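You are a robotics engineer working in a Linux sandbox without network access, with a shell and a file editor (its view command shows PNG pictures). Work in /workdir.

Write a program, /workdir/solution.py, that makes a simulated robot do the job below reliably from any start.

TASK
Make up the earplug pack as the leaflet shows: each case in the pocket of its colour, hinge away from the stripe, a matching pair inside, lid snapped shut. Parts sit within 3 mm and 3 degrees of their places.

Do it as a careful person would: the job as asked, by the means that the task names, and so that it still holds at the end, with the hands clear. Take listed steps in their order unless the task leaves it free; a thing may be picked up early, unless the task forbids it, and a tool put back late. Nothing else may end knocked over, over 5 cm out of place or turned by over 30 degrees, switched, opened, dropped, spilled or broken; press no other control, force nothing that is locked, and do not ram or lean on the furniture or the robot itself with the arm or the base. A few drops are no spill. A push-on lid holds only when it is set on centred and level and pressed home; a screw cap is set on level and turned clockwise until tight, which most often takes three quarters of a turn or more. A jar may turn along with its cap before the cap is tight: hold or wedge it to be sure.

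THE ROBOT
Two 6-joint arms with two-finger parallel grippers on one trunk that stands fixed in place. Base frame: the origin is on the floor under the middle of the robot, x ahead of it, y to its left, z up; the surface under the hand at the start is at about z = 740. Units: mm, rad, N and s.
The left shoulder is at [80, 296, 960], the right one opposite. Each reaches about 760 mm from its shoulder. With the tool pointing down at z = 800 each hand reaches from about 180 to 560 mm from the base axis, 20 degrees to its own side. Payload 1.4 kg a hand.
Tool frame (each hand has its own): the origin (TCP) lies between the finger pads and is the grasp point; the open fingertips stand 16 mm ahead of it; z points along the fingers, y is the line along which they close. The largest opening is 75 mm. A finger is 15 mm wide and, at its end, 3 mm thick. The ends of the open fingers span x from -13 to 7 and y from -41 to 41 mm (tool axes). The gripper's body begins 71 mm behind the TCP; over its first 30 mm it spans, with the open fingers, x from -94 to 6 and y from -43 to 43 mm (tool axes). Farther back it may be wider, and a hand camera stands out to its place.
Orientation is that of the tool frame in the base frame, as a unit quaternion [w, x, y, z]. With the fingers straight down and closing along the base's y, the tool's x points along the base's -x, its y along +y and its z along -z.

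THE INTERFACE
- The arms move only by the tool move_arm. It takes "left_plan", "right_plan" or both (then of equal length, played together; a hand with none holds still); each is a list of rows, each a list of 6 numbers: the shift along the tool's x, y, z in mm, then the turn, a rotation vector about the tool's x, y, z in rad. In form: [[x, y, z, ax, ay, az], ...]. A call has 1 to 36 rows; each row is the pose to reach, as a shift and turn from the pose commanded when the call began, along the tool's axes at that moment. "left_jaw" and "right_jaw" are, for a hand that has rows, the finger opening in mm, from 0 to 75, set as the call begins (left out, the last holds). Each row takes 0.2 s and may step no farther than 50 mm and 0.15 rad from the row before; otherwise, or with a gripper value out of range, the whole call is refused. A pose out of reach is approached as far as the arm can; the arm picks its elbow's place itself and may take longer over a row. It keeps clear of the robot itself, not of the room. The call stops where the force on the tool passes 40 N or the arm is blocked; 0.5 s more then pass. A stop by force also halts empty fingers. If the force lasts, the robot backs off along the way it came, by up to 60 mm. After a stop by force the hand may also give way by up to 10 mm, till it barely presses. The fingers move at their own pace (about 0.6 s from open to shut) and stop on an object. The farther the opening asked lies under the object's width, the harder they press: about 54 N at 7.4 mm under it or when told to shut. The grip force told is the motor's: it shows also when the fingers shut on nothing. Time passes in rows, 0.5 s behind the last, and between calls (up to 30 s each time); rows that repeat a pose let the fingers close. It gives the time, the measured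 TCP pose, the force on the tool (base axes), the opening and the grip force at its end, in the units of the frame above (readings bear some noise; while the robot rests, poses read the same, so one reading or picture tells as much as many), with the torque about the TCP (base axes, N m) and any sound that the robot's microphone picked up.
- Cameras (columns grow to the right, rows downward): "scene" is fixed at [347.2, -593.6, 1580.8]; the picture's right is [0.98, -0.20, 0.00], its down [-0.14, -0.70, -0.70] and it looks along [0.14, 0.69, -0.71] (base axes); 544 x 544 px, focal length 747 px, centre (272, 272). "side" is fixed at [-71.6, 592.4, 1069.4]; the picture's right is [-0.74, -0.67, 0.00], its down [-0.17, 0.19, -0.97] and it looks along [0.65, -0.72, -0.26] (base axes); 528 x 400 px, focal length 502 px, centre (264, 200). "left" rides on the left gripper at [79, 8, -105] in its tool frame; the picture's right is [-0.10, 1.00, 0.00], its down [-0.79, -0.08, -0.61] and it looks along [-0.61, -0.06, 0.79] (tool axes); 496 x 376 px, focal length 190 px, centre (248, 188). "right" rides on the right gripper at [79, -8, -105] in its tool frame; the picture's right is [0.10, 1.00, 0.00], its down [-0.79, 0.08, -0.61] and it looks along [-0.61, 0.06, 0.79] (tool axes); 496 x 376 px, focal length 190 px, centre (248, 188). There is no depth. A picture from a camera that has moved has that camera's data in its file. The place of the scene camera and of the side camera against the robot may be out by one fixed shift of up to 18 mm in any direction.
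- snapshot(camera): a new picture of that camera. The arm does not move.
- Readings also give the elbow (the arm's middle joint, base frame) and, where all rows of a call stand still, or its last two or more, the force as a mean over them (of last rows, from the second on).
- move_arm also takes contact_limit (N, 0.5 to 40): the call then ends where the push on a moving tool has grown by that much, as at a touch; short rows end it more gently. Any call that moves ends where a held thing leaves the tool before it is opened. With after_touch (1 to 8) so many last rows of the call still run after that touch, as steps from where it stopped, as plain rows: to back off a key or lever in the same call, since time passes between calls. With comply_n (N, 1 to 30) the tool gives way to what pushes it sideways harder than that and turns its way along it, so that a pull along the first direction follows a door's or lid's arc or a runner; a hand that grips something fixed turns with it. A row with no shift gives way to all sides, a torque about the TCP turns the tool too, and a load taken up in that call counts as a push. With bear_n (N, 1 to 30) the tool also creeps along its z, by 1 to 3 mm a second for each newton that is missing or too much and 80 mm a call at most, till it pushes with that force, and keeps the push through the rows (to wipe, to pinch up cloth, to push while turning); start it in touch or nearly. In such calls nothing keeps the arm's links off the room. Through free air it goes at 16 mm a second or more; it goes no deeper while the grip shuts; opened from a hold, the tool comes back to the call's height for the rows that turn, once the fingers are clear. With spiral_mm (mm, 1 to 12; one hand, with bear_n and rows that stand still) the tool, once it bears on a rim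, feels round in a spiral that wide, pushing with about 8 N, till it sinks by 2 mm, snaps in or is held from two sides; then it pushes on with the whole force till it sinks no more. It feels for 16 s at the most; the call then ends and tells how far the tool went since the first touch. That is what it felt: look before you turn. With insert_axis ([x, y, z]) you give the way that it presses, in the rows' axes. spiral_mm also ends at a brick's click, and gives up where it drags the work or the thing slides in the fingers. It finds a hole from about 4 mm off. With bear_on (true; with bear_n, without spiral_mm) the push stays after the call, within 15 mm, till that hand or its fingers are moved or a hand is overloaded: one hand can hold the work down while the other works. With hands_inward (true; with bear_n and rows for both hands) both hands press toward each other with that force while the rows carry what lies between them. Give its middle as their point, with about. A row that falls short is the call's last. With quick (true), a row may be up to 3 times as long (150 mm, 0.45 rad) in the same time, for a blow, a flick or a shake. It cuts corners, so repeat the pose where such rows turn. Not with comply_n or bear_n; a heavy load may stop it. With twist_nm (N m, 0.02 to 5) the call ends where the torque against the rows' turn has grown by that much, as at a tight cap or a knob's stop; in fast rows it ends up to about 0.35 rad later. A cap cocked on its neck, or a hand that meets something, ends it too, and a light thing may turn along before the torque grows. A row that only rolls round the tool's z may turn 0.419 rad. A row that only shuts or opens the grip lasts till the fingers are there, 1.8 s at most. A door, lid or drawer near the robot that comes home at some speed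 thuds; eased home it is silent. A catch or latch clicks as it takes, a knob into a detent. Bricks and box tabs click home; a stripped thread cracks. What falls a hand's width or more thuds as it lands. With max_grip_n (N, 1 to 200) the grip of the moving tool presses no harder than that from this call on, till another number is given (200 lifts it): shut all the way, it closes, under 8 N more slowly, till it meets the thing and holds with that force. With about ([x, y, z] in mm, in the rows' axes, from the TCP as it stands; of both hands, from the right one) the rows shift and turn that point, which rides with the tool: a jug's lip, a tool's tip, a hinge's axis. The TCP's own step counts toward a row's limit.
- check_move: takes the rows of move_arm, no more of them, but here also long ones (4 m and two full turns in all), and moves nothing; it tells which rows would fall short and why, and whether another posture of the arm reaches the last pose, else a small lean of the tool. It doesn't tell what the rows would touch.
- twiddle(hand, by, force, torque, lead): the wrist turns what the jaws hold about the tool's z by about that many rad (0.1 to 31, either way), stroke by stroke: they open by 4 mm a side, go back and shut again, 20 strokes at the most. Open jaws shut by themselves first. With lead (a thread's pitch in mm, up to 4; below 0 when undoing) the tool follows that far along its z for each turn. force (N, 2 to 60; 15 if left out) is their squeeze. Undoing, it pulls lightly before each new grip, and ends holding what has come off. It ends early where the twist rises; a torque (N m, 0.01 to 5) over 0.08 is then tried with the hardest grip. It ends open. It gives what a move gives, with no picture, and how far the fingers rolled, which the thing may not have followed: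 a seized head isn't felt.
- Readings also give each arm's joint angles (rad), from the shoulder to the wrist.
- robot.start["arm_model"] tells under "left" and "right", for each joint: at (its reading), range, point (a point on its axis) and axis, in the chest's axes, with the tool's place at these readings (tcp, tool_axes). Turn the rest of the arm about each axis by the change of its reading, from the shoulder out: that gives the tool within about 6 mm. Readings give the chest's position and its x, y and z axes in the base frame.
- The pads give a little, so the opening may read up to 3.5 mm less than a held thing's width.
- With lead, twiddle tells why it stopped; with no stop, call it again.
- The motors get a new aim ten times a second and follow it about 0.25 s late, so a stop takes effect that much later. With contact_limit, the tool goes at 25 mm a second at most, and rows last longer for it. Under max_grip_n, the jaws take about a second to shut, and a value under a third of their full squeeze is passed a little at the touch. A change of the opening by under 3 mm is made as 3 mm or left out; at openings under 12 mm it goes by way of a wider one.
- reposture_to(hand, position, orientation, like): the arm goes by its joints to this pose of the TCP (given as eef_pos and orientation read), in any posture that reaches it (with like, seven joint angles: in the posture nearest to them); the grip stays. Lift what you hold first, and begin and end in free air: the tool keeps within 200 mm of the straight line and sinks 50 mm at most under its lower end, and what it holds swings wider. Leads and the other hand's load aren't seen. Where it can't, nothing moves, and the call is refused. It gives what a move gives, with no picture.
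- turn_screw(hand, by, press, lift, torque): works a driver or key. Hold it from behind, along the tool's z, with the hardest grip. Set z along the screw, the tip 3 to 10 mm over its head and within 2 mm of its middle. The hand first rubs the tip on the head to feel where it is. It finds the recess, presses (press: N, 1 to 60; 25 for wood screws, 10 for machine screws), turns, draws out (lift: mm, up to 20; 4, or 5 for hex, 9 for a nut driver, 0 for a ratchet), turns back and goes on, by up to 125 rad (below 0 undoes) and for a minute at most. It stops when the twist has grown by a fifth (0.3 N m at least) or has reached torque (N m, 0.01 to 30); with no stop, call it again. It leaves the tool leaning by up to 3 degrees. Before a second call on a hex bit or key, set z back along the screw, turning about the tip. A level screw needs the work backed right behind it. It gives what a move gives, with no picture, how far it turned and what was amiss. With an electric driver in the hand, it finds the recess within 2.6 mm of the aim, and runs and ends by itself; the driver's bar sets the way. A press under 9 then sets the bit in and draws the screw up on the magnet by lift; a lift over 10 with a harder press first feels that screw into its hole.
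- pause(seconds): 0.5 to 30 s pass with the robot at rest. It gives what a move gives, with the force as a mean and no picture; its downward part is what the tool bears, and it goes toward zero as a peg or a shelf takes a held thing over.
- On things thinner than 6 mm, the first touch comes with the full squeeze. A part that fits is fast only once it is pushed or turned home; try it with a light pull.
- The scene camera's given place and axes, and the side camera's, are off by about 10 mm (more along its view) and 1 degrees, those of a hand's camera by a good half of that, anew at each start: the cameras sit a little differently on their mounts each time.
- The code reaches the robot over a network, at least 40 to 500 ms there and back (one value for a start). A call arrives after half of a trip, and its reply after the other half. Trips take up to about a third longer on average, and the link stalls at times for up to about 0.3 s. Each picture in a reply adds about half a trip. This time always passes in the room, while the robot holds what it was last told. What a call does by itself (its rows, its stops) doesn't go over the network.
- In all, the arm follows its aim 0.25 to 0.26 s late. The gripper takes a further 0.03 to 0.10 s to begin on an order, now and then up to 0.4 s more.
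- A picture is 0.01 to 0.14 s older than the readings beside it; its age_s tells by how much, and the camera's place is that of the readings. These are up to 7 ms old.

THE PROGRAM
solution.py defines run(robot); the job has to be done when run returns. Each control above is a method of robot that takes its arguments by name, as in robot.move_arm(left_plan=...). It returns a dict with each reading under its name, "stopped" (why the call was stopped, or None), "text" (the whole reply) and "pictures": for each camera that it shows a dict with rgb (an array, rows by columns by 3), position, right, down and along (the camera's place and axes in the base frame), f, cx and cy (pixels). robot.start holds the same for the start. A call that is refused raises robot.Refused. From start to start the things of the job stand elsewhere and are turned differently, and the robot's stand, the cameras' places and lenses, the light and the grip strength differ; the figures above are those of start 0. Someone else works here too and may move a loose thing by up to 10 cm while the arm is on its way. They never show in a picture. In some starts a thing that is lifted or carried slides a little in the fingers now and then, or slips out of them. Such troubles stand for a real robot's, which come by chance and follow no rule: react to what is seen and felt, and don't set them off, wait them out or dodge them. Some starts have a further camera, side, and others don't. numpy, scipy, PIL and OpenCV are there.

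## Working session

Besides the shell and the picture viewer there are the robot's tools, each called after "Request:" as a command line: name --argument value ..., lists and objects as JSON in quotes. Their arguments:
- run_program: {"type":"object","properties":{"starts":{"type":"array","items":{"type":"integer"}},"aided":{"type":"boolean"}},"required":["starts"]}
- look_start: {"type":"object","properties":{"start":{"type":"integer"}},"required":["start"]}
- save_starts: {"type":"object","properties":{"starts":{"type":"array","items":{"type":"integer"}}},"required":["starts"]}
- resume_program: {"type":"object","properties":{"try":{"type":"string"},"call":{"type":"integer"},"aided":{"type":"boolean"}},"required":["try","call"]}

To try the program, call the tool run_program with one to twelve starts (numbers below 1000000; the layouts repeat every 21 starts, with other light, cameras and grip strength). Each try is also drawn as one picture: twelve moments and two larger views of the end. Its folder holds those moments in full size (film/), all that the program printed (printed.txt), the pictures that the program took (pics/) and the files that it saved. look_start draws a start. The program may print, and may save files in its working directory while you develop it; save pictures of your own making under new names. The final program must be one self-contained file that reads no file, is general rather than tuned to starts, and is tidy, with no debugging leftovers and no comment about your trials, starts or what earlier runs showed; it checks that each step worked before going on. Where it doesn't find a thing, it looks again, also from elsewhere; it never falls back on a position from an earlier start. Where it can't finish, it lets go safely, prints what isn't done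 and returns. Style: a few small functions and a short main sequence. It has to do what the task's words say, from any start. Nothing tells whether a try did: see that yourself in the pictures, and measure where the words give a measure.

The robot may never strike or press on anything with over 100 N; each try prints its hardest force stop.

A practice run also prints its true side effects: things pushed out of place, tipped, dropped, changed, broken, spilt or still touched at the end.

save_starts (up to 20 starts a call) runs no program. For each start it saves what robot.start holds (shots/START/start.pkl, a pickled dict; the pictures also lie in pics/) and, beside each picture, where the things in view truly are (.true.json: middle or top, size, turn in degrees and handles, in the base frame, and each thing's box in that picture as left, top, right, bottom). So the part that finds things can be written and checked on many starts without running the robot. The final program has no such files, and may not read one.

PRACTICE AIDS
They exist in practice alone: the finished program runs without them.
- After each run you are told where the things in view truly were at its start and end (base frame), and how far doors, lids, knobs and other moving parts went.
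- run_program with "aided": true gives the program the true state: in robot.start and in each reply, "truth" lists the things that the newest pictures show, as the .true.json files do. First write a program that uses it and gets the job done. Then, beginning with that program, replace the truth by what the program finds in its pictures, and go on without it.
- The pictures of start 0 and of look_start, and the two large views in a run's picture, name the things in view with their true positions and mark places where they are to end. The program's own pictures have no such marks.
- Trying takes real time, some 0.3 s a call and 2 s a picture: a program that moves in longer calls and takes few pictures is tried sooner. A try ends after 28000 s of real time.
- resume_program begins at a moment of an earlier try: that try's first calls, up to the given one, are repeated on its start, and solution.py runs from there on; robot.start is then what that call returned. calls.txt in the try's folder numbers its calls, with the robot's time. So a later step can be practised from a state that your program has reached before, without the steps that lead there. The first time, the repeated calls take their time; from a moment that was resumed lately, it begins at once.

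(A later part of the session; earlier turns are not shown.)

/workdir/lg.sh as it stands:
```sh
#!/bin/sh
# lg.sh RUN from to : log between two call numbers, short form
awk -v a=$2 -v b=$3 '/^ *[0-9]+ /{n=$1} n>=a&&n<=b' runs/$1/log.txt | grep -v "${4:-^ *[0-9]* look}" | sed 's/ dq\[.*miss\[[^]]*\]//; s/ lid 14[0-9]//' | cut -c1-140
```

```bash
cd /workdir && ./lg.sh 050_start1096 20 88 xxxx | head -150
```

```text
  20 l 9r (21.6,166.1,8.5|r0.2 p27.9 y-1.0) w47.0 F[-4  2  0] 
  21 look (21.8,166.1,8.0|r0.2 p27.9 y-0.9) jump[ 0.2  0.  -0.5] sh 0.95 chi 1.1 tray[-0.1 -0.1] c0.8
       red case (25.4,165.6,0.0|r-0.0 p-0.0 y-1.1) d[0.2 0.2 0. ] sh 0.82 ov 0.89 TRUE [ 25.  165.   -0.2] t0 y0
  22 l 6r (21.3,165.0,7.6|r-1.0 p27.3 y-1.3) w47.0 F[-3  2  0] 
  23 look (21.4,165.2,7.7|r-0.9 p27.3 y-1.4) jump[0.1 0.2 0. ] sh 0.93 chi 0.7 tray[-0.  -0.1] c0.9
       red case (25.3,165.6,0.0|r-0.0 p-0.0 y-1.0) d[-0. -0. -0.] sh 0.80 ov 0.89 TRUE [ 25.  165.   -0.2] t0 y0
  24 l 6r (21.7,165.6,7.7|r-0.9 p27.4 y-1.0) w47.0 F[2 0 0] 
  25 look (21.6,165.4,7.7|r-0.9 p27.3 y-1.0) jump[-0.1 -0.2 -0. ] sh 0.95 chi 0.4 tray[ 0.  -0.1] c1.0
       red case (25.4,165.4,0.0|r-0.0 p-0.0 y-0.9) d[ 0.  -0.1  0. ] sh 0.88 ov 0.89 TRUE [ 25.  165.   -0.2] t0 y0
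  26 l 6r (19.6,166.2,7.1|r-0.8 p26.9 y-0.8) w47.0 F[-2  2  1] 
  27 look (19.8,166.2,7.1|r-0.8 p26.9 y-0.8) jump[ 0.2 -0.   0. ] sh 0.93 chi 0.5 tray[ 0.1 -0. ] c0.7
       red case (25.4,165.3,0.0|r-0.0 p-0.0 y-0.5) d[ 0.  -0.1  0. ] sh 0.83 ov 0.89 TRUE [ 25.  165.   -0.2] t0 y0
  28 l 6r (19.8,166.2,7.1|r-0.8 p26.9 y-0.8) w34.2 F[0 0 0] 
SET_DOWN left red case (-55.0,0.0,0.0|r0.0 p-0.0 y-0.0)
  29 l 8r (21.2,165.1,46.2|r-0.9 p27.3 y-1.0) w34.2 F[0 1 0] 
  30 l 14r (-60.9,-0.1,44.7|r0.0 p26.7 y-0.3) w34.2 F[-4  5 -1] 
  31 look (-61.1,0.4,45.2|r0.1 p26.9 y-0.4) jump[-0.1  0.5  0.5] sh 0.93 chi 1.2 tray[0.2 0.1] c0.9
       red case (-55.4,0.4,38.4|r0.2 p-0.1 y-0.6) d[0.  0.  0.3] sh 0.86 ov 0.78 TRUE [-56.    0.   38.8] t1 y0
  32 l 9r (-61.0,0.4,10.8|r-0.0 p26.8 y0.2) w34.2 F[ 3 -1  0] 
  33 l 6r (-62.7,0.6,7.2|r0.3 p26.5 y0.1) w34.2 F[0 0 0] 
LET_GO left red case (-55.0,0.0,0.0|r0.0 p-0.0 y-0.0)
  34 l 3r (-62.7,0.6,7.2|r0.3 p26.5 y0.1) w44.2 F[-1  2  0] 
  35 l 7r (-61.8,-0.4,10.8|r-0.0 p26.8 y0.1) w44.2 F[ 3 -4 -1] 
  36 l 8r (-61.5,-1.3,47.2|r-0.1 p26.9 y0.1) w44.2 F[ 2 -2  0] 
  37 l 22r (-198.0,400.2,177.8|r-0.0 p9.9 y3.0) w44.2 F[-2  0 -1] 
PICK right red case
  38 r 20r (-56.6,0.7,45.4|r0.1 p28.0 y-0.2) w47.0 F[ 0  0 -1] 
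  39 look (-54.8,-1.0,43.8|r-0.3 p27.9 y0.0) jump[ 1.8 -1.7 -1.6] sh 0.85 chi 1.5 tray[ 0.2 -0. ] c0.6
       red case (-56.2,0.1,-0.0|r0.0 p0.0 y1.2) d[-1.2  0.1 -0. ] sh 0.76 ov 0.84 TRUE [-57.    1.   -0.2] t0 y0
  40 r 9r (-57.8,0.3,8.8|r0.2 p28.1 y1.2) w47.0 F[2 1 0] 
  41 look (-57.5,0.7,9.4|r0.2 p28.1 y1.2) jump[0.2 0.4 0.6] sh 0.79 chi 1.2 tray[ 0.1 -0. ] c0.4
       red case (-55.9,0.2,-0.0|r0.0 p0.0 y1.0) d[ 0.3  0.1 -0. ] sh 0.78 ov 0.82 TRUE [-57.    1.   -0.2] t0 y0
  42 r 6r (-59.7,-0.5,5.1|r0.0 p27.5 y1.0) w47.0 F[0 0 0] 
  43 look (-59.3,-0.0,5.7|r0.1 p27.6 y1.0) jump[0.4 0.5 0.7] sh 0.78 chi 1.4 tray[ 0. -0.] c0.3
       red case (-55.9,0.2,-0.0|r0.0 p0.0 y1.2) d[-0. -0. -0.] sh 0.83 ov 0.82 TRUE [-57.    1.   -0.2] t0 y0
  44 r 6r (-59.3,-0.0,5.7|r0.1 p27.6 y1.0) w34.2 F[1 1 1] 
SET_DOWN right red case (-10.9,137.0,0.0|r0.0 p-0.0 y53.0)
  45 r 8r (-59.7,-0.1,44.4|r-0.0 p27.5 y1.1) w34.2 F[0 0 0] 
  46 r 23r (-13.4,132.9,46.1|r0.1 p27.5 y52.5) w34.2 F[-3 -3  0] 
  47 look (-15.0,131.2,43.7|r-0.0 p27.2 y52.3) jump[-1.6 -1.7 -2.4] sh 0.97 chi 2.2 tray[ 0. -0.] c1.2
       red case (-12.9,133.8,38.3|r-0.0 p0.8 y52.4) d[0.  0.  0.4] sh 0.91 ov 0.87 TRUE [-13.  134.   37.8] t0 y53
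  48 r 9r (-12.5,134.8,11.5|r-0.1 p27.7 y53.0) w34.2 F[2 2 1] 
  49 r 6r (-12.9,134.5,10.2|r-0.1 p27.6 y53.0) w34.2 F[-2 -1  2] 
LET_GO right red case (-10.9,137.0,0.0|r0.0 p-0.0 y53.0)
  50 r 3r (-12.6,134.7,10.5|r-0.1 p27.6 y53.0) w44.2 F[0 1 0] 
  51 r 7r (-11.4,135.8,15.9|r-0.2 p28.1 y53.0) w44.2 F[3 1 0] 
  52 r 7r (-12.4,136.4,45.8|r-0.3 p28.2 y53.1) w44.2 F[-2 -2  0] 
SCATTERED
SEAT_CASE red
  53 r 24r (-180.7,-260.5,179.1|r-0.2 p9.8 y0.1) w44.2 F[1 0 0] 
PICK left red case
  54 l 22r (21.0,165.2,45.6|r-0.1 p28.1 y-0.3) w47.4 F[-2  1  0] 
  55 look (20.7,165.1,45.1|r-0.1 p27.9 y-0.2) jump[-0.3 -0.1 -0.5] sh 0.96 chi 0.5 tray[ 0.2 -0. ] c1.1
       red case (22.0,166.0,-0.0|r-0.0 p-0.0 y-0.8) d[-2.8  0.8 -0. ] sh 0.10 ov 0.37 TRUE [ -6.  143.    8.8] t34 y48
       spot red case (-11.0,138.7,0.0|r0.0 p-0.0 y46.2) 0.70 ON LID
       spot red case (-11.0,138.7,0.0|r0.0 p-0.0 y46.2) 0.70 ON LID
TROUBLE in pick the red case isn't where it was
SEAT_CASE red
SEARCH red case
  56 l 11r (-31.6,36.1,54.7|r-0.3 p20.1 y-0.1) w14.1 F[0 1 1] 
  57 look (-32.4,35.9,54.0|r-0.1 p20.1 y-0.3) jump[-0.8 -0.2 -0.7] sh 0.93 chi 1.6 tray[0.3 0. ] c0.6
       spot red case (-13.1,136.7,0.0|r0.0 p-0.0 y47.9) 0.61 ON LID
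       spot red case (-13.1,136.7,0.0|r0.0 p-0.0 y47.9) 0.61 ON LID
  58 l 10r (-7.7,141.8,54.4|r0.1 p34.9 y0.1) w14.1 F[ 3 -2  0] 
ROCK_BACK left red case
  59 look (-7.2,143.1,54.7|r-0.0 p34.8 y0.3) jump[0.5 1.2 0.4] sh 0.94 chi 1.2 tray[0.1 0. ] c0.8
  60 l 11r (-8.3,142.7,29.6|r-0.1 p34.8 y0.4) w14.1 F[-2  1  0] 
  61 l 7r (-7.9,142.6,18.4|r-0.1 p34.8 y0.4) w14.1 F[-1  1  1] 
  62 l 12r (-30.5,120.5,14.5|r-0.0 p34.5 y0.6) w14.1 F[ 0  1 -1] 
  63 l 8r (-29.1,119.2,46.4|r-0.2 p34.6 y0.6) w14.1 F[ 1 -1  0] 
PICK left red case
  64 l 20r (-25.9,126.2,44.8|r0.1 p28.2 y-42.0) w14.1 F[-1  0  0] 
  65 look (-26.1,125.5,45.6|r0.1 p28.3 y-42.1) jump[-0.2 -0.8  0.8] sh 0.89 chi 1.2 tray[ 0. -0.] c1.5
       red case (-9.3,138.7,0.0|r-0.0 p-0.0 y57.8) d[3.8 2.  0. ] sh 0.11 ov 0.48 TRUE [-19.  132.    7.8] t32 y54
       spot red case (-24.0,128.1,0.0|r-0.0 p-0.0 y52.1) 0.74 ON LID
       spot red case (-24.0,128.1,0.0|r-0.0 p-0.0 y52.1) 0.74 ON LID
TROUBLE in pick the red case isn't where it was
SEAT_CASE red
SEARCH red case
  66 l 19r (-45.3,29.6,51.9|r0.5 p19.6 y-0.1) w14.1 F[ 5 -5  2] 
  67 look (-44.9,30.2,50.8|r0.7 p19.6 y-0.1) jump[ 0.5  0.7 -1.1] sh 0.93 chi 1.2 tray[-0.1  0. ] c0.9
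       spot red case (-4.3,152.2,-0.0|r0.0 p0.0 y-122.0) 0.57 
       spot red case (-23.3,121.8,-0.0|r0.0 p-0.0 y56.7) 0.55 ON LID
PICK left red case
  68 l 36r (-16.9,163.4,45.1|r-0.1 p27.8 y-122.1) w14.1 F[-5  2 -1] 
  70 pause 
  70 look (-16.4,162.7,45.1|r0.0 p27.8 y-122.1) jump[ 0.5 -0.7 -0.1] sh 0.91 chi 1.7 tray[0. 0.] c2.4
       red case (-4.1,154.3,0.0|r0.0 p0.0 y-124.7) d[0.2 2.1 0. ] sh 0.32 ov 0.78 TRUE [-19.  132.    7.8] t32 y54
       spot red case (-23.9,127.0,-0.0|r0.0 p-0.0 y53.4) 0.74 ON LID
       spot red case (-23.9,127.0,-0.0|r0.0 p-0.0 y53.4) 0.74 ON LID
TROUBLE in pick the red case isn't where it was
SEAT_CASE red
SEARCH red case
  71 l 36r (-43.8,25.9,55.0|r-0.2 p19.9 y-0.2) w14.1 F[-2  3  0] 
  72 look (-43.3,27.7,55.5|r-0.2 p19.9 y-0.1) jump[0.5 1.7 0.5] sh 0.95 chi 1.4 tray[-0.3 -0. ] c0.7
       spot red case (-4.0,152.3,-0.0|r0.0 p0.0 y-122.5) 0.59 
       spot red case (-23.5,122.1,-0.0|r0.0 p-0.0 y56.2) 0.57 ON LID
PICK left red case
  73 l 36r (-16.0,162.8,45.8|r-0.1 p27.9 y-122.6) w14.1 F[-2  0  0] 
  75 pause 
  75 look (-16.0,162.3,45.6|r-0.1 p27.9 y-122.6) jump[-0.  -0.6 -0.3] sh 0.92 chi 0.9 tray[-0.1  0. ] c2.3
       red case (-3.7,155.0,0.0|r0.0 p0.0 y-125.6) d[0.3 2.7 0. ] sh 0.32 ov 0.79 TRUE [-19.  132.    7.8] t32 y54
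       spot red case (-23.8,126.6,-0.0|r0.0 p0.0 y54.4) 0.74 ON LID
       spot red case (-23.8,126.6,-0.0|r0.0 p0.0 y54.4) 0.74 ON LID
TROUBLE in pick the red case isn't where it was
SEAT_CASE red
SEARCH red case
  76 l 36r (-43.6,26.3,55.2|r-0.2 p20.0 y-0.1) w14.1 F[-1  0  0] 
  77 look (-44.2,27.2,55.0|r-0.1 p19.9 y0.1) jump[-0.5  0.9 -0.2] sh 0.93 chi 1.2 tray[-0.3  0. ] c0.8
       spot red case (-4.3,152.2,-0.0|r0.0 p0.0 y-123.7) 0.58 
       spot red case (-23.5,122.1,-0.0|r0.0 p-0.0 y56.7) 0.53 ON LID
PICK left red case
  78 l 36r (-16.9,163.7,44.3|r-0.1 p28.0 y-123.6) w14.1 F[-5  1 -1] 
  80 pause 
  80 look (-15.6,162.9,44.3|r0.1 p27.9 y-123.6) jump[ 1.3 -0.7  0. ] sh 0.91 chi 1.7 tray[-0.1  0.1] c2.5
       red case (-1.9,157.6,0.0|r-0.0 p0.0 y-124.6) d[2.5 5.3 0. ] sh 0.43 ov 0.80 TRUE [-19.  132.    7.8] t32 y54
       spot red case (-23.6,126.6,-0.0|r-0.0 p-0.0 y54.5) 0.72 ON LID
       spot red case (-23.6,126.6,-0.0|r-0.0 p-0.0 y54.5) 0.72 ON LID
TROUBLE in pick the red case isn't where it was
SEAT_CASE red
SEARCH red case
  81 l 36r (-43.3,25.2,57.3|r-0.3 p20.2 y0.0) w14.1 F[ 2 -2  1] 
  82 look (-44.4,25.7,57.5|r-0.3 p20.0 y0.0) jump[-1.1  0.5  0.2] sh 0.93 chi 0.9 tray[-0.3 -0. ] c0.6
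       spot red case (-4.1,152.4,-0.0|r-0.0 p0.0 y-123.0) 0.60 
       spot red case (-23.6,122.3,-0.0|r0.0 p-0.0 y56.1) 0.57 ON LID
PICK left red case
  83 l 36r (-16.6,163.4,45.2|r-0.1 p27.9 y-122.9) w14.1 F[1 0 0] 
  85 pause 
  85 look (-16.2,163.8,44.4|r-0.2 p28.0 y-122.9) jump[ 0.4  0.4 -0.8] sh 0.93 chi 0.8 tray[-0.1  0.1] c2.1
       red case (-3.5,155.0,0.0|r0.0 p0.0 y-125.5) d[0.6 2.7 0. ] sh 0.32 ov 0.78 TRUE [-19.  132.    7.8] t32 y54
       spot red case (-23.7,126.6,-0.0|r0.0 p-0.0 y54.4) 0.73 ON LID
       spot red case (-23.7,126.6,-0.0|r0.0 p-0.0 y54.4) 0.73 ON LID
TROUBLE in pick the red case isn't where it was
  TR seat_case red f [34.6 15.5 44.4].1 case [-19. 132.  13.] 54.0 32 tray [30.  0.] 0.0
CHECKPOINT 85
SCATTER (-17.4,-157.8,0.0|r0.0 p0.0 y-136.1)
  86 l 36r (-194.5,400.4,180.5|r-0.1 p10.6 y3.0) w14.1 F[1 0 0] 
PICK right yellow case
  87 r 17r (25.6,-235.9,46.7|r-0.0 p28.6 y0.6) w47.4 F[1 0 0] 
  88 look (25.2,-234.2,46.5|r0.2 p28.5 y0.8) jump[-0.4  1.7 -0.2] sh 0.95 chi 1.1 tray[-0.3  0. ] c0.6
       yellow case (25.6,-234.7,0.0|r-0.0 p-0.0 y-0.3) d[0.8 0.7 0. ] sh 0.90 ov 0.89 TRUE [  25.  -235.    -0.2] t0 y0
```

```bash
cd /workdir && ./lg.sh 050_start1098 262 330 xxxx | head -170
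```

```text
 262 look (22.4,-166.0,45.9|r0.2 p28.0 y0.4) jump[ 0.2 -1.4 -0.2] sh 0.95 chi 1.5 tray[ 0.  -0.1] c0.8
       blue case (25.6,-165.5,-0.0|r0.0 p0.0 y0.5) d[ 0.7 -0.3 -0. ] sh 0.90 ov 0.85 TRUE [  25.  -165.    -0.2] t0 y0
 263 r 9r (23.2,-165.3,7.7|r0.0 p28.0 y0.4) w47.2 F[ 0 -1 -1] 
 264 look (22.2,-165.4,7.6|r0.0 p28.0 y0.4) jump[-1.  -0.1 -0.1] sh 0.91 chi 1.9 tray[-0.1 -0. ] c0.9
       blue case (25.2,-165.7,-0.0|r0.0 p-0.0 y1.0) d[-0.4 -0.2  0. ] sh 0.85 ov 0.84 TRUE [  25.  -165.    -0.2] t0 y0
 265 r 6r (20.4,-165.0,7.1|r0.1 p27.6 y0.8) w47.2 F[2 0 0] 
 266 look (20.8,-164.8,7.2|r0.1 p27.7 y0.9) jump[0.4 0.2 0.1] sh 0.91 chi 1.0 tray[-0.4  0.2] c0.7
       blue case (25.1,-165.7,-0.0|r0.0 p-0.0 y0.9) d[-0.1  0.1 -0. ] sh 0.85 ov 0.84 TRUE [  25.  -165.    -0.2] t0 y0
 267 r 6r (20.8,-164.7,7.2|r0.2 p27.7 y0.8) w34.3 F[1 0 0] 
SET_DOWN right blue case (62.8,-139.9,0.0|r0.0 p-0.0 y25.4)
 268 r 8r (20.6,-164.8,44.1|r0.1 p27.6 y0.9) w34.3 F[2 1 0] 
 269 r 13r (57.4,-140.9,43.1|r-0.0 p27.3 y25.4) w34.3 F[-2  0  0] 
 270 look (58.0,-141.0,43.6|r-0.2 p27.4 y25.4) jump[ 0.6 -0.1  0.5] sh 0.95 chi 1.0 tray[-0.5  0.3] c0.9
       blue case (61.8,-139.2,36.5|r-0.2 p0.2 y24.9) d[-0.  -0.   0.1] sh 0.84 ov 0.86 TRUE [  62.  -139.    36.8] t0 y24
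 271 r 8r (59.1,-140.9,12.1|r0.1 p27.7 y25.4) w34.3 F[-1 -1  0] 
 272 r 6r (59.2,-141.2,12.1|r-0.0 p27.7 y25.4) w34.3 F[-4 -1  1] 
LET_GO right blue case (62.8,-139.9,0.0|r0.0 p-0.0 y25.4)
 273 r 3r (59.1,-140.9,12.1|r0.1 p27.7 y25.4) w44.5 F[0 0 0] 
 274 r 7r (61.3,-140.1,18.4|r-0.0 p28.4 y25.4) w44.5 F[-1 -1  0] 
 275 r 7r (63.1,-140.5,46.5|r-0.1 p28.8 y25.3) w44.5 F[-4 -1 -1] 
SCATTERED
SEAT_CASE blue
PICK right blue case
 276 r 13r (20.9,-166.0,42.9|r-0.1 p27.9 y0.5) w47.2 F[-2 -1  0] 
 277 look (20.8,-165.5,43.5|r-0.0 p28.0 y0.6) jump[-0.1  0.5  0.6] sh 0.95 chi 1.2 tray[-0.5  0.3] c0.9
       blue case (24.9,-165.2,-0.0|r0.0 p0.0 y0.5) d[0. 0. 0.] sh 0.00 ov -0.02 TRUE [  73.  -131.     8.8] t34 y12
TROUBLE in pick the blue case isn't where it was
SEAT_CASE blue
SEARCH blue case
 278 r 10r (4.7,-65.6,54.2|r0.1 p19.9 y-0.1) w15.6 F[0 0 0] 
 279 look (3.7,-64.8,53.7|r0.0 p19.9 y0.0) jump[-1.   0.8 -0.5] sh 0.92 chi 1.6 tray[-0.5  0.3] c1.0
       spot blue case (120.3,-128.4,-11.0|r-0.0 p0.0 y-167.2) 0.74 
       spot blue case (63.8,-131.5,0.0|r-0.0 p-0.0 y10.1) 0.70 ON LID
PICK right blue case
 280 r 12r (115.7,-128.8,43.9|r0.0 p37.6 y12.7) w46.4 F[3 1 1] 
 281 look (116.0,-130.6,42.7|r-0.1 p37.4 y12.5) jump[ 0.3 -1.9 -1.2] sh 0.94 chi 1.5 tray[-0.6  0.2] c0.8
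       blue case (121.9,-126.8,-11.0|r-0.0 p0.0 y-167.7) d[1.6 1.6 0. ] sh 0.16 ov 0.60 TRUE [  73.  -131.     8.8] t34 y12
       spot blue case (109.8,-122.4,-11.0|r0.0 p-0.0 y-175.3) 0.65 
       spot blue case (63.8,-132.6,0.0|r-0.0 p-0.0 y11.2) 0.62 ON LID
TROUBLE in pick the blue case isn't where it was
SEAT_CASE blue
SEARCH blue case
 282 r 11r (37.2,-21.7,52.9|r-0.0 p27.6 y0.3) w13.7 F[6 5 0] 
 283 look (35.7,-20.4,52.3|r-0.1 p27.5 y0.5) jump[-1.5  1.3 -0.6] sh 0.93 chi 2.1 tray[-0.8  0.3] c0.6
       spot blue case (64.0,-131.8,0.0|r-0.0 p-0.0 y11.0) 0.70 ON LID
       spot blue case (64.0,-131.8,0.0|r-0.0 p-0.0 y11.0) 0.70 ON LID
 284 r 10r (71.8,-132.1,53.0|r-0.1 p34.7 y-0.1) w13.7 F[-1  0 -1] 
ROCK_BACK right blue case
 285 look (73.5,-133.7,54.7|r0.1 p34.9 y-0.3) jump[ 1.7 -1.5  1.7] sh 0.96 chi 1.6 tray[-0.6  0.2] c1.0
 286 r 11r (72.1,-130.5,29.5|r0.1 p34.7 y-0.5) w13.7 F[1 0 0] 
 287 r 7r (71.4,-130.8,17.5|r0.2 p34.8 y-0.5) w13.7 F[-1  0 -1] 
 288 r 12r (39.7,-137.8,14.3|r-0.0 p34.8 y-0.7) w13.7 F[-2  0  0] 
 289 r 8r (39.8,-138.1,44.5|r-0.1 p34.8 y-0.8) w13.7 F[4 1 0] 
PICK right blue case
 290 r 9r (65.1,-149.9,46.5|r-0.1 p28.3 y11.0) w13.7 F[-5 -3  0] 
 291 look (64.0,-147.8,45.7|r-0.1 p28.2 y11.2) jump[-1.1  2.  -0.8] sh 0.96 chi 1.3 tray[-0.7  0.4] c0.6
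       blue case (62.9,-132.1,-0.0|r0.0 p-0.0 y2.2) d[-1.1 -0.3 -0. ] sh 0.46 ov 0.87 TRUE [  56.  -136.     4.8] t14 y10
       spot blue case (62.1,-134.1,0.0|r0.0 p-0.0 y5.5) 0.67 
       spot blue case (102.9,-129.6,0.0|r0.0 p0.0 y-175.6) 0.64 ON LID
 292 r 9r (61.2,-151.0,8.1|r0.1 p27.9 y5.5) w13.7 F[-1  0  1] 
 293 look (61.5,-151.8,8.0|r0.1 p28.0 y5.4) jump[ 0.3 -0.8 -0.1] sh 0.96 chi 0.7 tray[-0.6  0.4] c1.0
       blue case (64.8,-133.8,0.0|r0.0 p0.0 y6.0) d[2.7 0.3 0. ] sh 0.41 ov 0.82 TRUE [  56.  -136.     4.8] t14 y10
 294 r 6r (63.3,-150.9,5.4|r0.2 p28.3 y5.8) w13.7 F[ 0 -1  0] 
 295 look (63.5,-150.9,5.9|r0.2 p28.3 y5.8) jump[0.1 0.  0.5] sh 0.97 chi 0.4 tray[-0.6  0.4] c0.8
       blue case (66.4,-133.2,0.0|r0.0 p0.0 y6.7) d[1.6 0.6 0. ] sh 0.33 ov 0.79 TRUE [  56.  -136.     4.8] t14 y10
 296 r 6r (63.0,-151.0,6.4|r0.2 p28.2 y5.8) w2.0 F[-2 -1  1] 
SET_DOWN right blue case (-55.0,0.0,0.0|r0.0 p-0.0 y-0.0)
 297 r 8r (64.2,-151.6,48.1|r0.3 p28.6 y5.7) w1.6 F[-1  0  0] 
 298 r 14r (-59.7,-15.9,44.5|r0.0 p28.3 y0.1) w1.6 F[ 0 -1 -1] 
 299 look (-59.2,-16.0,44.4|r-0.0 p28.3 y0.1) jump[ 0.5 -0.1 -0. ] sh 0.94 chi 0.9 tray[-0.6  0.4] c0.6
       blue case (-54.3,0.8,35.9|r-0.0 p0.8 y0.6) d[-0.   0.1 -2.6] sh 0.23 ov 0.79 TRUE [-64.    0.   39.8] t1 y0
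 300 r 9r (-61.0,-17.8,10.2|r0.0 p28.3 y0.0) w1.6 F[-1 -1  0] 
 301 r 6r (-62.3,-19.1,5.9|r-0.3 p27.9 y0.0) w1.6 F[2 2 1] 
LET_GO right blue case (-55.0,0.0,0.0|r0.0 p-0.0 y-0.0)
 302 r 3r (-62.3,-19.1,5.9|r-0.3 p27.9 y0.0) w12.5 F[2 2 1] 
 303 r 7r (-59.0,-17.3,13.7|r0.4 p28.7 y-0.1) w12.5 F[0 1 1] 
 304 r 8r (-58.5,-16.6,46.6|r0.3 p28.6 y-0.1) w12.5 F[ 2  2 -2] 
PICK right blue case
 305 r 6r (-58.3,-0.5,45.4|r-0.1 p28.0 y-0.1) w47.6 F[ 1  0 -1] 
 306 look (-58.9,0.2,45.0|r-0.1 p28.0 y0.0) jump[-0.6  0.7 -0.4] sh 0.95 chi 1.1 tray[-0.4  0.3] c1.1
       blue case (-51.7,-1.9,0.0|r-0.0 p0.0 y0.4) d[ 3.3 -1.9  0. ] sh 0.32 ov 0.69 TRUE [-64.   -2.    4.8] t17 y0
       spot blue case (-14.7,-2.3,0.0|r0.0 p-0.0 y179.3) 0.57 ON LID
       spot blue case (-14.7,-2.3,0.0|r0.0 p-0.0 y179.3) 0.57 ON LID
TROUBLE in pick the blue case isn't where it was
SEAT_CASE blue
SEARCH blue case
 307 r 21r (-172.0,-365.3,177.9|r-0.0 p9.9 y-0.1) w47.6 F[ 0  0 -1] 
 308 l 19r (-34.5,98.0,56.1|r0.1 p12.0 y0.0) w15.6 F[-1  0  0] 
 309 look (-34.2,97.8,57.7|r0.0 p12.3 y0.0) jump[ 0.3 -0.2  1.5] sh 0.93 chi 1.5 tray[-0.2  0.2] c0.4
       spot blue case (-65.5,-6.5,0.0|r-0.0 p0.0 y15.5) 0.60 
       spot blue case (-64.6,4.4,0.0|r-0.0 p-0.0 y-15.8) 0.51 ON LID
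 310 l 16r (-175.7,319.4,178.9|r-0.2 p9.8 y-3.0) w15.6 F[-2 -1 -2] 
PICK right blue case
 311 r 24r (-67.0,-5.9,46.9|r0.3 p28.2 y15.6) w47.6 F[0 0 1] 
 312 look (-66.7,-7.2,46.5|r0.2 p28.2 y15.4) jump[ 0.3 -1.3 -0.4] sh 0.97 chi 1.0 tray[-0.5  0.1] c0.7
       blue case (-63.7,-2.8,-0.0|r0.0 p-0.0 y0.7) d[ 1.8  3.7 -0. ] sh 0.30 ov 0.64 TRUE [-64.   -2.    4.8] t17 y0
       spot blue case (-14.5,-1.6,-0.0|r-0.0 p-0.0 y176.0) 0.58 ON LID
       spot blue case (-14.5,-1.6,-0.0|r-0.0 p-0.0 y176.0) 0.58 ON LID
TROUBLE in pick the blue case isn't where it was
SEAT_CASE blue
SEARCH blue case
 313 r 20r (-169.4,-365.3,181.0|r-0.0 p10.1 y0.3) w47.6 F[-1  2  0] 
 314 l 19r (-34.0,98.3,56.4|r-0.0 p12.2 y-0.0) w15.6 F[-1  1  0] 
 315 look (-34.2,98.6,55.7|r0.0 p12.1 y-0.0) jump[-0.2  0.3 -0.8] sh 0.94 chi 0.8 tray[-0.4  0.1] c0.4
       spot blue case (-65.2,-6.7,0.0|r-0.0 p0.0 y15.7) 0.60 
       spot blue case (-64.0,4.7,0.0|r0.0 p-0.0 y-16.8) 0.52 ON LID
 316 l 16r (-174.9,318.9,179.3|r0.2 p9.8 y-3.0) w15.6 F[0 0 0] 
PICK right blue case
 317 r 24r (-68.0,-8.6,45.0|r0.0 p28.0 y15.5) w47.6 F[-2 -2  0] 
 318 look (-67.7,-8.4,45.7|r0.1 p28.1 y15.6) jump[0.3 0.2 0.7] sh 0.95 chi 0.9 tray[-0.5  0.1] c0.8
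       blue case (-63.6,-3.1,-0.0|r-0.0 p-0.0 y1.1) d[ 1.6  3.6 -0. ] sh 0.30 ov 0.63 TRUE [-64.   -2.    4.8] t17 y0
       spot blue case (-14.3,-1.7,-0.0|r-0.0 p-0.0 y175.1) 0.58 ON LID
       spot blue case (-14.3,-1.7,-0.0|r-0.0 p-0.0 y175.1) 0.58 ON LID
TROUBLE in pick the blue case isn't where it was
SEAT_CASE blue
SEARCH blue case
 319 r 20r (-170.9,-365.4,178.6|r0.1 p9.8 y0.2) w47.6 F[-1  0  1] 
 320 l 19r (-34.9,97.9,55.2|r-0.0 p12.1 y0.0) w15.6 F[-3  1  0] 
 321 look (-34.3,97.5,55.9|r-0.0 p12.2 y0.1) jump[ 0.6 -0.4  0.7] sh 0.92 chi 1.5 tray[-0.4  0.1] c0.3
       spot blue case (-65.5,-6.8,0.0|r-0.0 p0.0 y16.1) 0.60 
       spot blue case (-64.5,4.4,0.0|r0.0 p-0.0 y-15.9) 0.54 ON LID
 322 l 16r (-171.3,319.2,179.5|r0.0 p10.4 y-3.1) w15.6 F[1 0 0] 
PICK right blue case
 323 r 24r (-67.2,-7.6,45.6|r0.1 p28.2 y16.1) w47.6 F[1 0 0] 
 324 look (-67.3,-7.6,45.0|r0.1 p28.1 y16.0) jump[-0.1 -0.  -0.6] sh 0.97 chi 0.6 tray[-0.5  0.1] c0.8
       blue case (-63.7,-3.5,-0.0|r-0.0 p-0.0 y1.5) d[ 1.7  3.3 -0. ] sh 0.29 ov 0.62 TRUE [-64.   -2.    4.8] t17 y0
       spot blue case (-14.5,-1.2,-0.0|r0.0 p-0.0 y178.8) 0.54 ON LID
       spot blue case (-14.5,-1.2,-0.0|r0.0 p-0.0 y178.8) 0.54 ON LID
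TROUBLE in pick the blue case isn't where it was
  TR seat_case blue f [-11.2 342.5 179.5].1 case [-64.  -2.  10.] 0.0 17 tray [29.  0.] 0.0
CHECKPOINT 324
```

```bash
cd /workdir && cat p4_find.py
```

```text
# ---------------------------------------------------------------- finding things in a picture

GOOD_MATCH, CLEAR_MATCH = 0.57, 0.7
WOOD_HUE = np.array([1.31, 1.0, 0.63])


def hide_hand(view, mount, opening):
    to_camera = inverse(mount)
    for part in both_fingers(FINGER[2:-1], opening) + both_fingers(FINGER_ROOT, opening) + (PALM,):
        view.cover(view.hidden, apply(to_camera, part), 1)


def with_things_hidden(view, things):
    result = copy(view)
    result.hidden = np.max([view.hidden] + [silhouette(view, thing, 1) for thing in things], axis=0)
    return result


def fit_mount(mount, shots):
    """Corrects the camera's pose on the hand by the fingers, seen in (view, opening) shots."""
    steps = np.column_stack([np.arange(len(FINGER) - 1), np.arange(1, len(FINGER))])
    edges = np.vstack([steps, steps + len(FINGER)])

    def model(view, opening):
        fingers = np.vstack(both_fingers(FINGER, opening))
        return (view, lambda numbers: apply(inverse(mount @ step_pose(numbers)), fingers),
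                lambda corners: Outline(view, corners, edges, np.full(len(edges), "dark")))

    numbers, share, _ = fit([model(*shot) for shot in shots], [5, 5, 8, 0.008, 0.008, 0.008], [8, 6, 4, 3, 2], 20)
    return mount @ step_pose(numbers), share


def board_pattern(x, y):
    """How much wood, and how much paint, speaks for the board at these points of its frame."""
    def within(centre_x, centre_y, half):
        return (np.abs(x - centre_x) < half[0]) & (np.abs(y - centre_y) < half[1])

    wood = 2.0 * within(0, 0, BOARD_HALF) - within(0, 0, BOARD_HALF + 30) - 4.0 * within(TRAY_X, 0, TRAY_HALF)
    paint = sum(6.0 * within(STRIPE_X, pocket_y, (9, 20)) for pocket_y in POCKET_YS)
    return wood, paint


def rough_board_pose(view):
    """Where the board lies in the frame that the view's camera is given in."""
    cell = 5.0
    xs, ys = np.arange(0, 1000, cell), np.arange(-750, 750, cell)
    points = np.stack(np.meshgrid(xs, ys, [BOARD_HEIGHT], indexing="ij"), axis=-1)[:, :, 0]
    pixels = view.pixels(points)
    seen = view.shows(pixels) & (apply(inverse(view.camera), points)[..., 2] > 50)
    maps = [(2 * sample(view.looks["wood"], pixels) - 1) * seen, sample(view.looks["paint"], pixels) * seen]
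    x, y = np.meshgrid(np.arange(-54, 55) * cell, np.arange(-70, 71) * cell, indexing="ij")
    found = []
    for yaw in np.radians(np.arange(-30, 31, 3)):
        pattern = board_pattern(x * np.cos(yaw) + y * np.sin(yaw), y * np.cos(yaw) - x * np.sin(yaw))
        score = sum(cv2.matchTemplate(layer, weights.astype(np.float32), cv2.TM_CCORR) for layer, weights in zip(maps, pattern))
        row, column = np.unravel_index(np.argmax(score), score.shape)
        found.append((score.max(), xs[row + 54], ys[column + 70], yaw))
    _, x, y, yaw = max(found)
    return flat_pose(x, y, BOARD_HEIGHT, yaw)


def white_balance(view):
    """The gains that give the board's wood its usual hue in a view that is placed on the board."""
    pixels = view.pixels([(x, y, 0) for x in (-100, -45, -30, -15, 95) for y in range(-260, 261, 8)])
    wood = np.median(sample(view.rgb, pixels)[view.shows(pixels)], axis=0)
    return np.clip(WOOD_HUE * wood[1] / wood, 0.8, 1.25)


def tray_step(numbers):
    return flat_pose(numbers[0], numbers[1], 0, numbers[2])


def fit_camera(view, tray, root, doubt):
    """Fits six numbers for the camera (root makes a step of them) and three for the tray's shift."""
    def corners_for(numbers):
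        corners = FIXTURE.copy()
        corners[TRAY_PART] = apply(tray @ tray_step(numbers[6:]), corners[TRAY_PART])
        return apply(inverse(view.camera @ step_pose(root @ numbers[:6])), corners)

    def outline_of(corners):
        stands = [hull_edges(view, corners, part)[:, ::-1] for part in STAND_PARTS if corners[part, 2].min() > 20]
        edges = np.vstack([FIXTURE_EDGES] + stands)
        return Outline(view, corners, edges, np.append(FIXTURE_INSIDE, ["wood"] * (len(edges) - len(FIXTURE_EDGES))))

    reaches = [reach for reach in (14, 10, 8, 6) if reach < 2 * doubt] + [5, 3, 2]
    return fit([(view, corners_for, outline_of)], [1] * 6 + [0.3, 0.3, 0.002], reaches, 30 if doubt > 6 else 0)


def silhouette(view, thing, margin):
    mask, corners = np.zeros_like(view.hidden), apply(inverse(view.camera) @ thing.pose, thing.corners())
    for part in thing.parts() if corners[:, 2].min() > 20 else []:
        view.cover(mask, corners[part], margin)
    return mask


def overlap(view, thing):
    """The share of a thing's outline that its colour fills, less the share that spills round it."""
    inner, outer = (silhouette(view, thing, margin) > view.hidden for margin in (0, 4))
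    look = view.looks[thing.colour]
    return float((2 * look[inner].sum() - look[outer].sum()) / max(inner.sum(), 30))


def aligned(view, thing):
    """Shifts a thing to where its outline holds most of its colour."""
    inner, outer = (silhouette(view, thing, margin) for margin in (0, 4))
    x, y, width, height = cv2.boundingRect(outer)
    if not inner.any():
        return thing
    reach = max(width, height) // 3
    look = np.pad(view.looks[thing.colour] * (view.hidden == 0), reach)[y:y + height + 2 * reach, x:x + width + 2 * reach]
    weights = (2 * inner.astype(np.float32) - outer)[y:y + height, x:x + width]
    shift = np.subtract(cv2.minMaxLoc(cv2.matchTemplate(look, weights, cv2.TM_CCORR))[3], reach)
    middle = apply(thing.pose, thing.corners().mean(axis=0))
    return replace(thing, pose=shifted(thing.pose, view.on_plane(view.pixels(middle) + shift, middle[2]) - middle))


def fit_thing(views, thing, spread):
    """Fits a thing's pose and lid; spread tells how far each may be off. Gives it and its share."""
    def model(view):
        start = inverse(view.camera) @ thing.pose
        x, y, z = inverse(start)[:3, 3]
        from_front = thing.kind == "case" and not thing.on_lid and -x > abs(y) and z > 0.35 * np.hypot(x, y)
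        lines = CASE_LINES[:3 if thing.lid > 2 else 2 if thing.lid > 1.2 else 0] if from_front else []
        return (view, lambda numbers: apply(start @ step_pose(numbers), thing.corners(numbers[6])),
                lambda corners: body_outline(view, corners, thing.parts(), thing.colour + " tint", lines))

    numbers, share, _ = fit([model(view) for view in views], np.maximum(spread, 1e-4), [4, 3, 2])
    return replace(thing, pose=thing.pose @ step_pose(numbers), lid=thing.lid + numbers[6]), share


def nearest_pocket(y):
    return flat_pose(POCKET_X, min(POCKET_YS, key=lambda pocket_y: abs(pocket_y - y)), POCKET_FLOOR)


def rest_height(kind, x, y):
    """The height of the origin of a thing that lies at this place."""
    lift = 0.0 if kind == "case" else PLUG_RADIUS
    to_pocket = np.abs(nearest_pocket(y)[:2, 3] - [x, y]).max()
    if kind == "plug" and np.all(np.abs(STANDS - [x, y]) < [10, 8], axis=1).any():
        return PLUG_ON_STAND
    if to_pocket < (2.5 if kind == "case" else 14):
        return POCKET_FLOOR + (0 if kind == "case" else CASE_FLOOR + lift)
    if np.all(np.abs([x - TRAY_X, y]) < TRAY_HALF):
        return TRAY_TOP + lift
    return lift + (0.0 if np.all(np.abs([x, y]) < BOARD_HALF) else TABLE)


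def in_holder(thing):
    """Whether a thing lies squarely in a pocket or on a stand."""
    holders = [nearest_pocket(thing.pose[1, 3])[:3, 3]] if thing.kind == "case" else np.insert(STANDS, 2, PLUG_ON_STAND, axis=1)
    return np.abs(holders - thing.pose[:3, 3]).max(axis=1).min() < 2.5 and abs(yaw_of(thing.pose)) < 0.3


def fit_lying(view, thing):
    """Fits a thing that lies at rest. Gives it and how well it matches; the usual ways to lie count for more."""
    thing, share = fit_thing([view], thing, [6, 6, 0, 0, 0, 0.2, 0.005])
    return thing, (2 * share + overlap(view, thing)) / 3 + 0.12 * in_holder(thing) - 0.07 * thing.on_lid


def guesses(view, thing, pixel):
    """Ways in which a thing could lie so that the middle of its colour shows at a pixel."""
    middle = thing.corners().mean(axis=0)
    places = [(*STANDS[0],), (POCKET_X, POCKET_YS[0]), (STRIPE_X, 0), (-50, 0), (-200, 0)]
    for height, yaw in product({rest_height(thing.kind, *place) for place in places}, np.radians(np.arange(0, 360, 20))):
        x, y, _ = view.on_plane(pixel, height + middle[2]) - turn([0, 0, yaw]) @ middle
        guess = aligned(view, replace(thing, pose=flat_pose(x, y, height, yaw)))
        if rest_height(thing.kind, *guess.pose[:2, 3]) == height:
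            yield guess


def candidates(view, thing):
    """All places where a view shows the like of a thing, each with how well it matches."""
    mask = (view.looks[thing.colour] > 0.4) & (view.hidden == 0)
    mask = cv2.morphologyEx(mask.astype(np.uint8), cv2.MORPH_CLOSE, np.ones((3, 3)))
    _, _, sizes, middles = cv2.connectedComponentsWithStats(mask)
    smallest, largest = (700, 4000) if thing.kind == "case" else np.array([50, 520]) * len(thing.spots)
    found = []
    for size, pixel in zip(sizes[1:, cv2.CC_STAT_AREA], middles[1:]):
        point = view.on_plane(pixel, TRAY_TOP)
        area = size * (apply(inverse(view.camera), point)[2] / view.focal) ** 2
        on_stripe = abs(point[0] - STRIPE_X) < 4 and min(abs(point[1] - y) for y in POCKET_YS) < 6
        if smallest < area < largest and -220 < point[0] < 150 and abs(point[1] - view.camera[1, 3]) < 170 and not on_stripe:
            for on_lid in {False, thing.kind == "case" and thing.lid > 0}:
                ranked = sorted(guesses(view, replace(thing, on_lid=on_lid), pixel), key=lambda guess: -overlap(view, guess))
                found += [fit_lying(view, guess) for guess in ranked[:5]]
            if thing.kind == "case":
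                found.append(fit_lying(view, replace(thing, pose=nearest_pocket(point[1]), on_lid=False)))
    return found


def sight(view, thing, scene):
    """Finds a thing in a view, at its last place or else anywhere. Tells whether it is there."""
    view = with_things_hidden(view, [other for other in scene.known(but=thing) if other.colour == thing.colour])
    best, match = (thing, 0.0) if thing.lost else fit_lying(view, thing)
    if match < CLEAR_MATCH:
        best, match = max([(best, match)] + candidates(view, thing), key=lambda fitted: fitted[1])
    if thing.kind == "plug" and match > 0:
        turned = fit_lying(view, replace(best, pose=best.pose @ flat_pose(0, 0, 0, np.pi)))
        best, match = max((best, match), turned, key=lambda fitted: fitted[1])
    thing.lost = match < GOOD_MATCH
    if not thing.lost:
        thing.pose, thing.on_lid = best.pose, best.on_lid
    return not thing.lost


def stripes_in(view):
    """The pockets whose stripes a view shows, by colour."""
    found = {}
    for y, colour in product(POCKET_YS, COLOURS):
        pixels = view.pixels([(STRIPE_X, y + shift, TRAY_TOP) for shift in np.linspace(-12, 12, 9)])
        if np.mean(sample(view.looks[colour], pixels) * view.shows(pixels)) > 0.5:
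            found[colour] = y
    return found


def plugs_in(view, pocket):
    """How far to the left of a case's middle each plug in it lies, told by the plug's dark grooves."""
    ys = np.arange(-15, 15.1, 0.5)
    spots = np.stack(np.meshgrid(np.arange(-9, 14, 0.5), ys, [CASE_FLOOR + 1.5 * PLUG_RADIUS], indexing="ij"), axis=-1)
    light = np.log(sample(view.rgb.max(axis=2), view.pixels(apply(pocket, spots[:, :, 0]))) + 3)
    grooves = cv2.morphologyEx(cv2.GaussianBlur(light, (0, 0), 1), cv2.MORPH_BLACKHAT, np.ones((11, 1)))
    score = np.convolve(grooves.mean(axis=0), np.ones(15) / 15, "same") * (np.abs(ys) < 12)
    least, found = max(0.045, score.max() / 2.5), []
    while score.max() > least:
        found.append(ys[np.argmax(score)])
        score[np.abs(ys - found[-1]) < 10] = 0
    return found
```

```bash
cd /workdir && cat pic.py && rm -f v/a.png && python pic.py 050_start1098:321 050_start1098:324 050_start1096:67 050_start1096:70; ls -la v/a.png; grep -n "TR \|TROUBLE" runs/050_start1097/log.txt | head -30
```

```text
from dev import *
def rawpic(run,n):
    k=[int(l.split()[0]) for l in open(f'runs/{run}/calls.txt') if 'snapshot' in l];fs=sorted((f for f in glob.glob(f'runs/{run}/pics/*.png') if '/000_' not in f),key=lambda f:int(f.split('/')[-1].split('_')[0]));return fs[k.index(n)]
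if __name__=='__main__':
    ims=[gam(cv2.imread(rawpic(a.split(':')[0],int(a.split(':')[1]))),.7) for a in sys.argv[1:]]
    cv2.imwrite('v/a.png',grid(ims,2))
97:TROUBLE in pick the red case isn't where it was
164:  TR seat_case red f [-28.1 -47.5  50.6] lid 147.4 case [35. 83.  9.] 0.0 0 tray [30.  0.] 0.0
201:TROUBLE in pick the yellow case isn't where it was
260:TROUBLE in seat_case the yellow case doesn't sit in its pocket
318:  TR seat_case yellow f [-26.5 -45.8  52.7] lid 148.1 case [34. 29.  9.] -1.0 0 tray [30.  0.] 0.0
370:TROUBLE in pick the green case isn't where it was
448:  TR seat_case green f [-28.9 -47.4  49.5] lid 148.1 case [ 35. -27.   9.] 0.0 0 tray [30.  0.] 0.0
458:TROUBLE in pick the blue case isn't where it was
528:  TR seat_case blue f [-187.9  408.9  176. ] lid 148.2 case [ 36. -83.   9.] 0.0 0 tray [30.  0.] 0.0Traceback (most recent call last):
  File "/workdir/pic.py", line 5, in <module>
    ims=[gam(cv2.imread(rawpic(a.split(':')[0],int(a.split(':')[1]))),.7) for a in sys.argv[1:]]
                        ~~~~~~^^^^^^^^^^^^^^^^^^^^^^^^^^^^^^^^^^^^^^
  File "/workdir/pic.py", line 3, in rawpic
    k=[int(l.split()[0]) for l in open(f'runs/{run}/calls.txt') if 'snapshot' in l];fs=sorted((f for f in glob.glob(f'runs/{run}/pics/*.png') if '/000_' not in f),key=lambda f:int(f.split('/')[-1].split('_')[0]));return fs[k.index(n)]
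                                                                                                                                                                                                                               ~~~~~~~^^^
ValueError: 70 is not in list
ls: cannot access 'v/a.png': No such file or directory
```

View /workdir/v/a.png

```text
The path /workdir/v/a.png does not exist. Please provide a valid path.
```

```bash
cd /workdir && rm -f v/a.png && python pic.py 050_start1098:321 050_start1098:324 050_start1096:67 050_start1096:65; ls -la v/a.png; ./lg.sh 050_start1097 135 152 xxxx
```

```text
-rw-r--r-- 1 agent agent 1118428 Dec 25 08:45 v/a.png
 135 look (31.5,28.3,11.6|r0.1 p43.0 y0.1) jump[ 0.1  0.1 -0. ] sh 0.85 chi 0.7 tray[0.2 0.3] c0.8
       yellow case (35.5,28.4,6.9|r0.1 p-5.2 y0.2) d[-0.   0.   1.6] sh 0.69 ov 0.44 TRUE [40.  28.   5.8] t7 y1
 136 look (31.5,28.4,11.6|r0.1 p43.0 y0.1) jump[0. 0. 0.] sh 0.84 chi 0.5 tray[0.3 0.3] c0.8
       yellow case (35.5,28.4,6.9|r0.1 p-5.2 y0.1) d[-0.   0.   1.6] sh 0.70 ov 0.43 TRUE [40.  28.   5.8] t7 y1
 137 r 6r (34.2,30.0,19.3|r0.8 p38.4 y-0.0) w34.1 F[-4 -3  0] 
 138 look (34.2,29.4,19.0|r0.8 p38.4 y-0.1) jump[ 0.  -0.6 -0.3] sh 0.93 chi 0.8 tray[0.3 0.3] c1.0
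       yellow case (37.9,29.5,14.2|r0.8 p-1.2 y-0.4) d[0.1 0.  1.9] sh 0.69 ov 0.66 TRUE [42.  30.  12.8] t3 y1
 139 r 9r (32.7,27.1,11.3|r0.3 p37.8 y-0.2) w34.1 F[-1 -2  1] 
 140 look (32.3,28.0,11.5|r0.3 p37.8 y-0.1) jump[-0.4  0.8  0.1] sh 0.89 chi 0.9 tray[0.4 0.3] c0.5
       yellow case (35.7,28.1,4.3|r0.3 p3.9 y0.3) d[-0.   0.1 -0.5] sh 0.45 ov 0.35 TRUE [41.  28.   5.8] t7 y1
 141 r 10r (32.0,28.4,11.5|r0.3 p37.8 y-0.0) w34.1 F[4 2 1] 
LET_GO right yellow case (35.7,27.7,3.5|r0.0 p-0.0 y-0.1)
 142 r 3r (32.0,28.4,11.5|r0.3 p37.8 y-0.0) w44.3 F[ 3  4 -1] 
 143 r 7r (32.6,29.1,15.3|r0.5 p38.0 y-0.0) w44.3 F[6 5 0] 
 144 r 7r (33.6,30.0,48.0|r0.8 p38.3 y-0.0) w44.3 F[5 4 1] 
INSPECT yellow case
 145 r 23r (-157.4,-373.2,178.3|r0.2 p9.7 y2.9) w44.3 F[-1  1 -1] 
 146 l 21r (9.0,74.1,54.6|r0.2 p12.0 y-0.1) w14.3 F[-9  3 -1] 
 147 look (10.5,75.3,55.3|r0.1 p12.1 y0.1) jump[1.5 1.2 0.7] sh 0.95 chi 1.4 tray[0.6 0.3] c0.3
 148 l 9r (9.0,-18.9,55.0|r-0.1 p20.1 y-0.1) w14.3 F[ 1 -1  0] 
 149 look (6.9,-19.9,53.5|r-0.0 p19.8 y-0.4) jump[-2.  -1.  -1.5] sh 0.95 chi 1.9 tray[0.5 0.2] c0.3
       yellow case (34.7,27.0,-0.3|r-0.1 p0.8 y-0.3) d[-1.  -0.5 -3.8] lid -0 sh 0.38 ov 0.46 TRUE [41.  28.   5.8] t7 y1
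       yellow case (41.3,27.5,6.2|r0.6 p-6.8 y1.7) d[ 5.6 -0.1  2.7] sh 0.85 ov 0.76 TRUE [41.  28.   5.8] t7 y1
TROUBLE in seat_case the yellow case doesn't sit in its pocket
SEAT_CASE yellow
PICK left yellow case
 150 l 10r (37.6,26.6,44.1|r0.6 p34.7 y1.7) w47.1 F[ 2 -2  0] 
 151 look (38.3,26.6,44.7|r0.5 p34.7 y1.7) jump[ 0.7 -0.   0.5] sh 0.96 chi 0.6 tray[0.6 0.1] c0.9
       yellow case (41.1,28.2,6.2|r0.7 p-6.8 y0.9) d[-0.1  0.7 -0. ] sh 0.77 ov 0.72 TRUE [41.  28.   5.8] t7 y1
 152 l 8r (35.9,28.0,10.9|r0.8 p34.7 y1.0) w47.1 F[-2  0 -1] 
```

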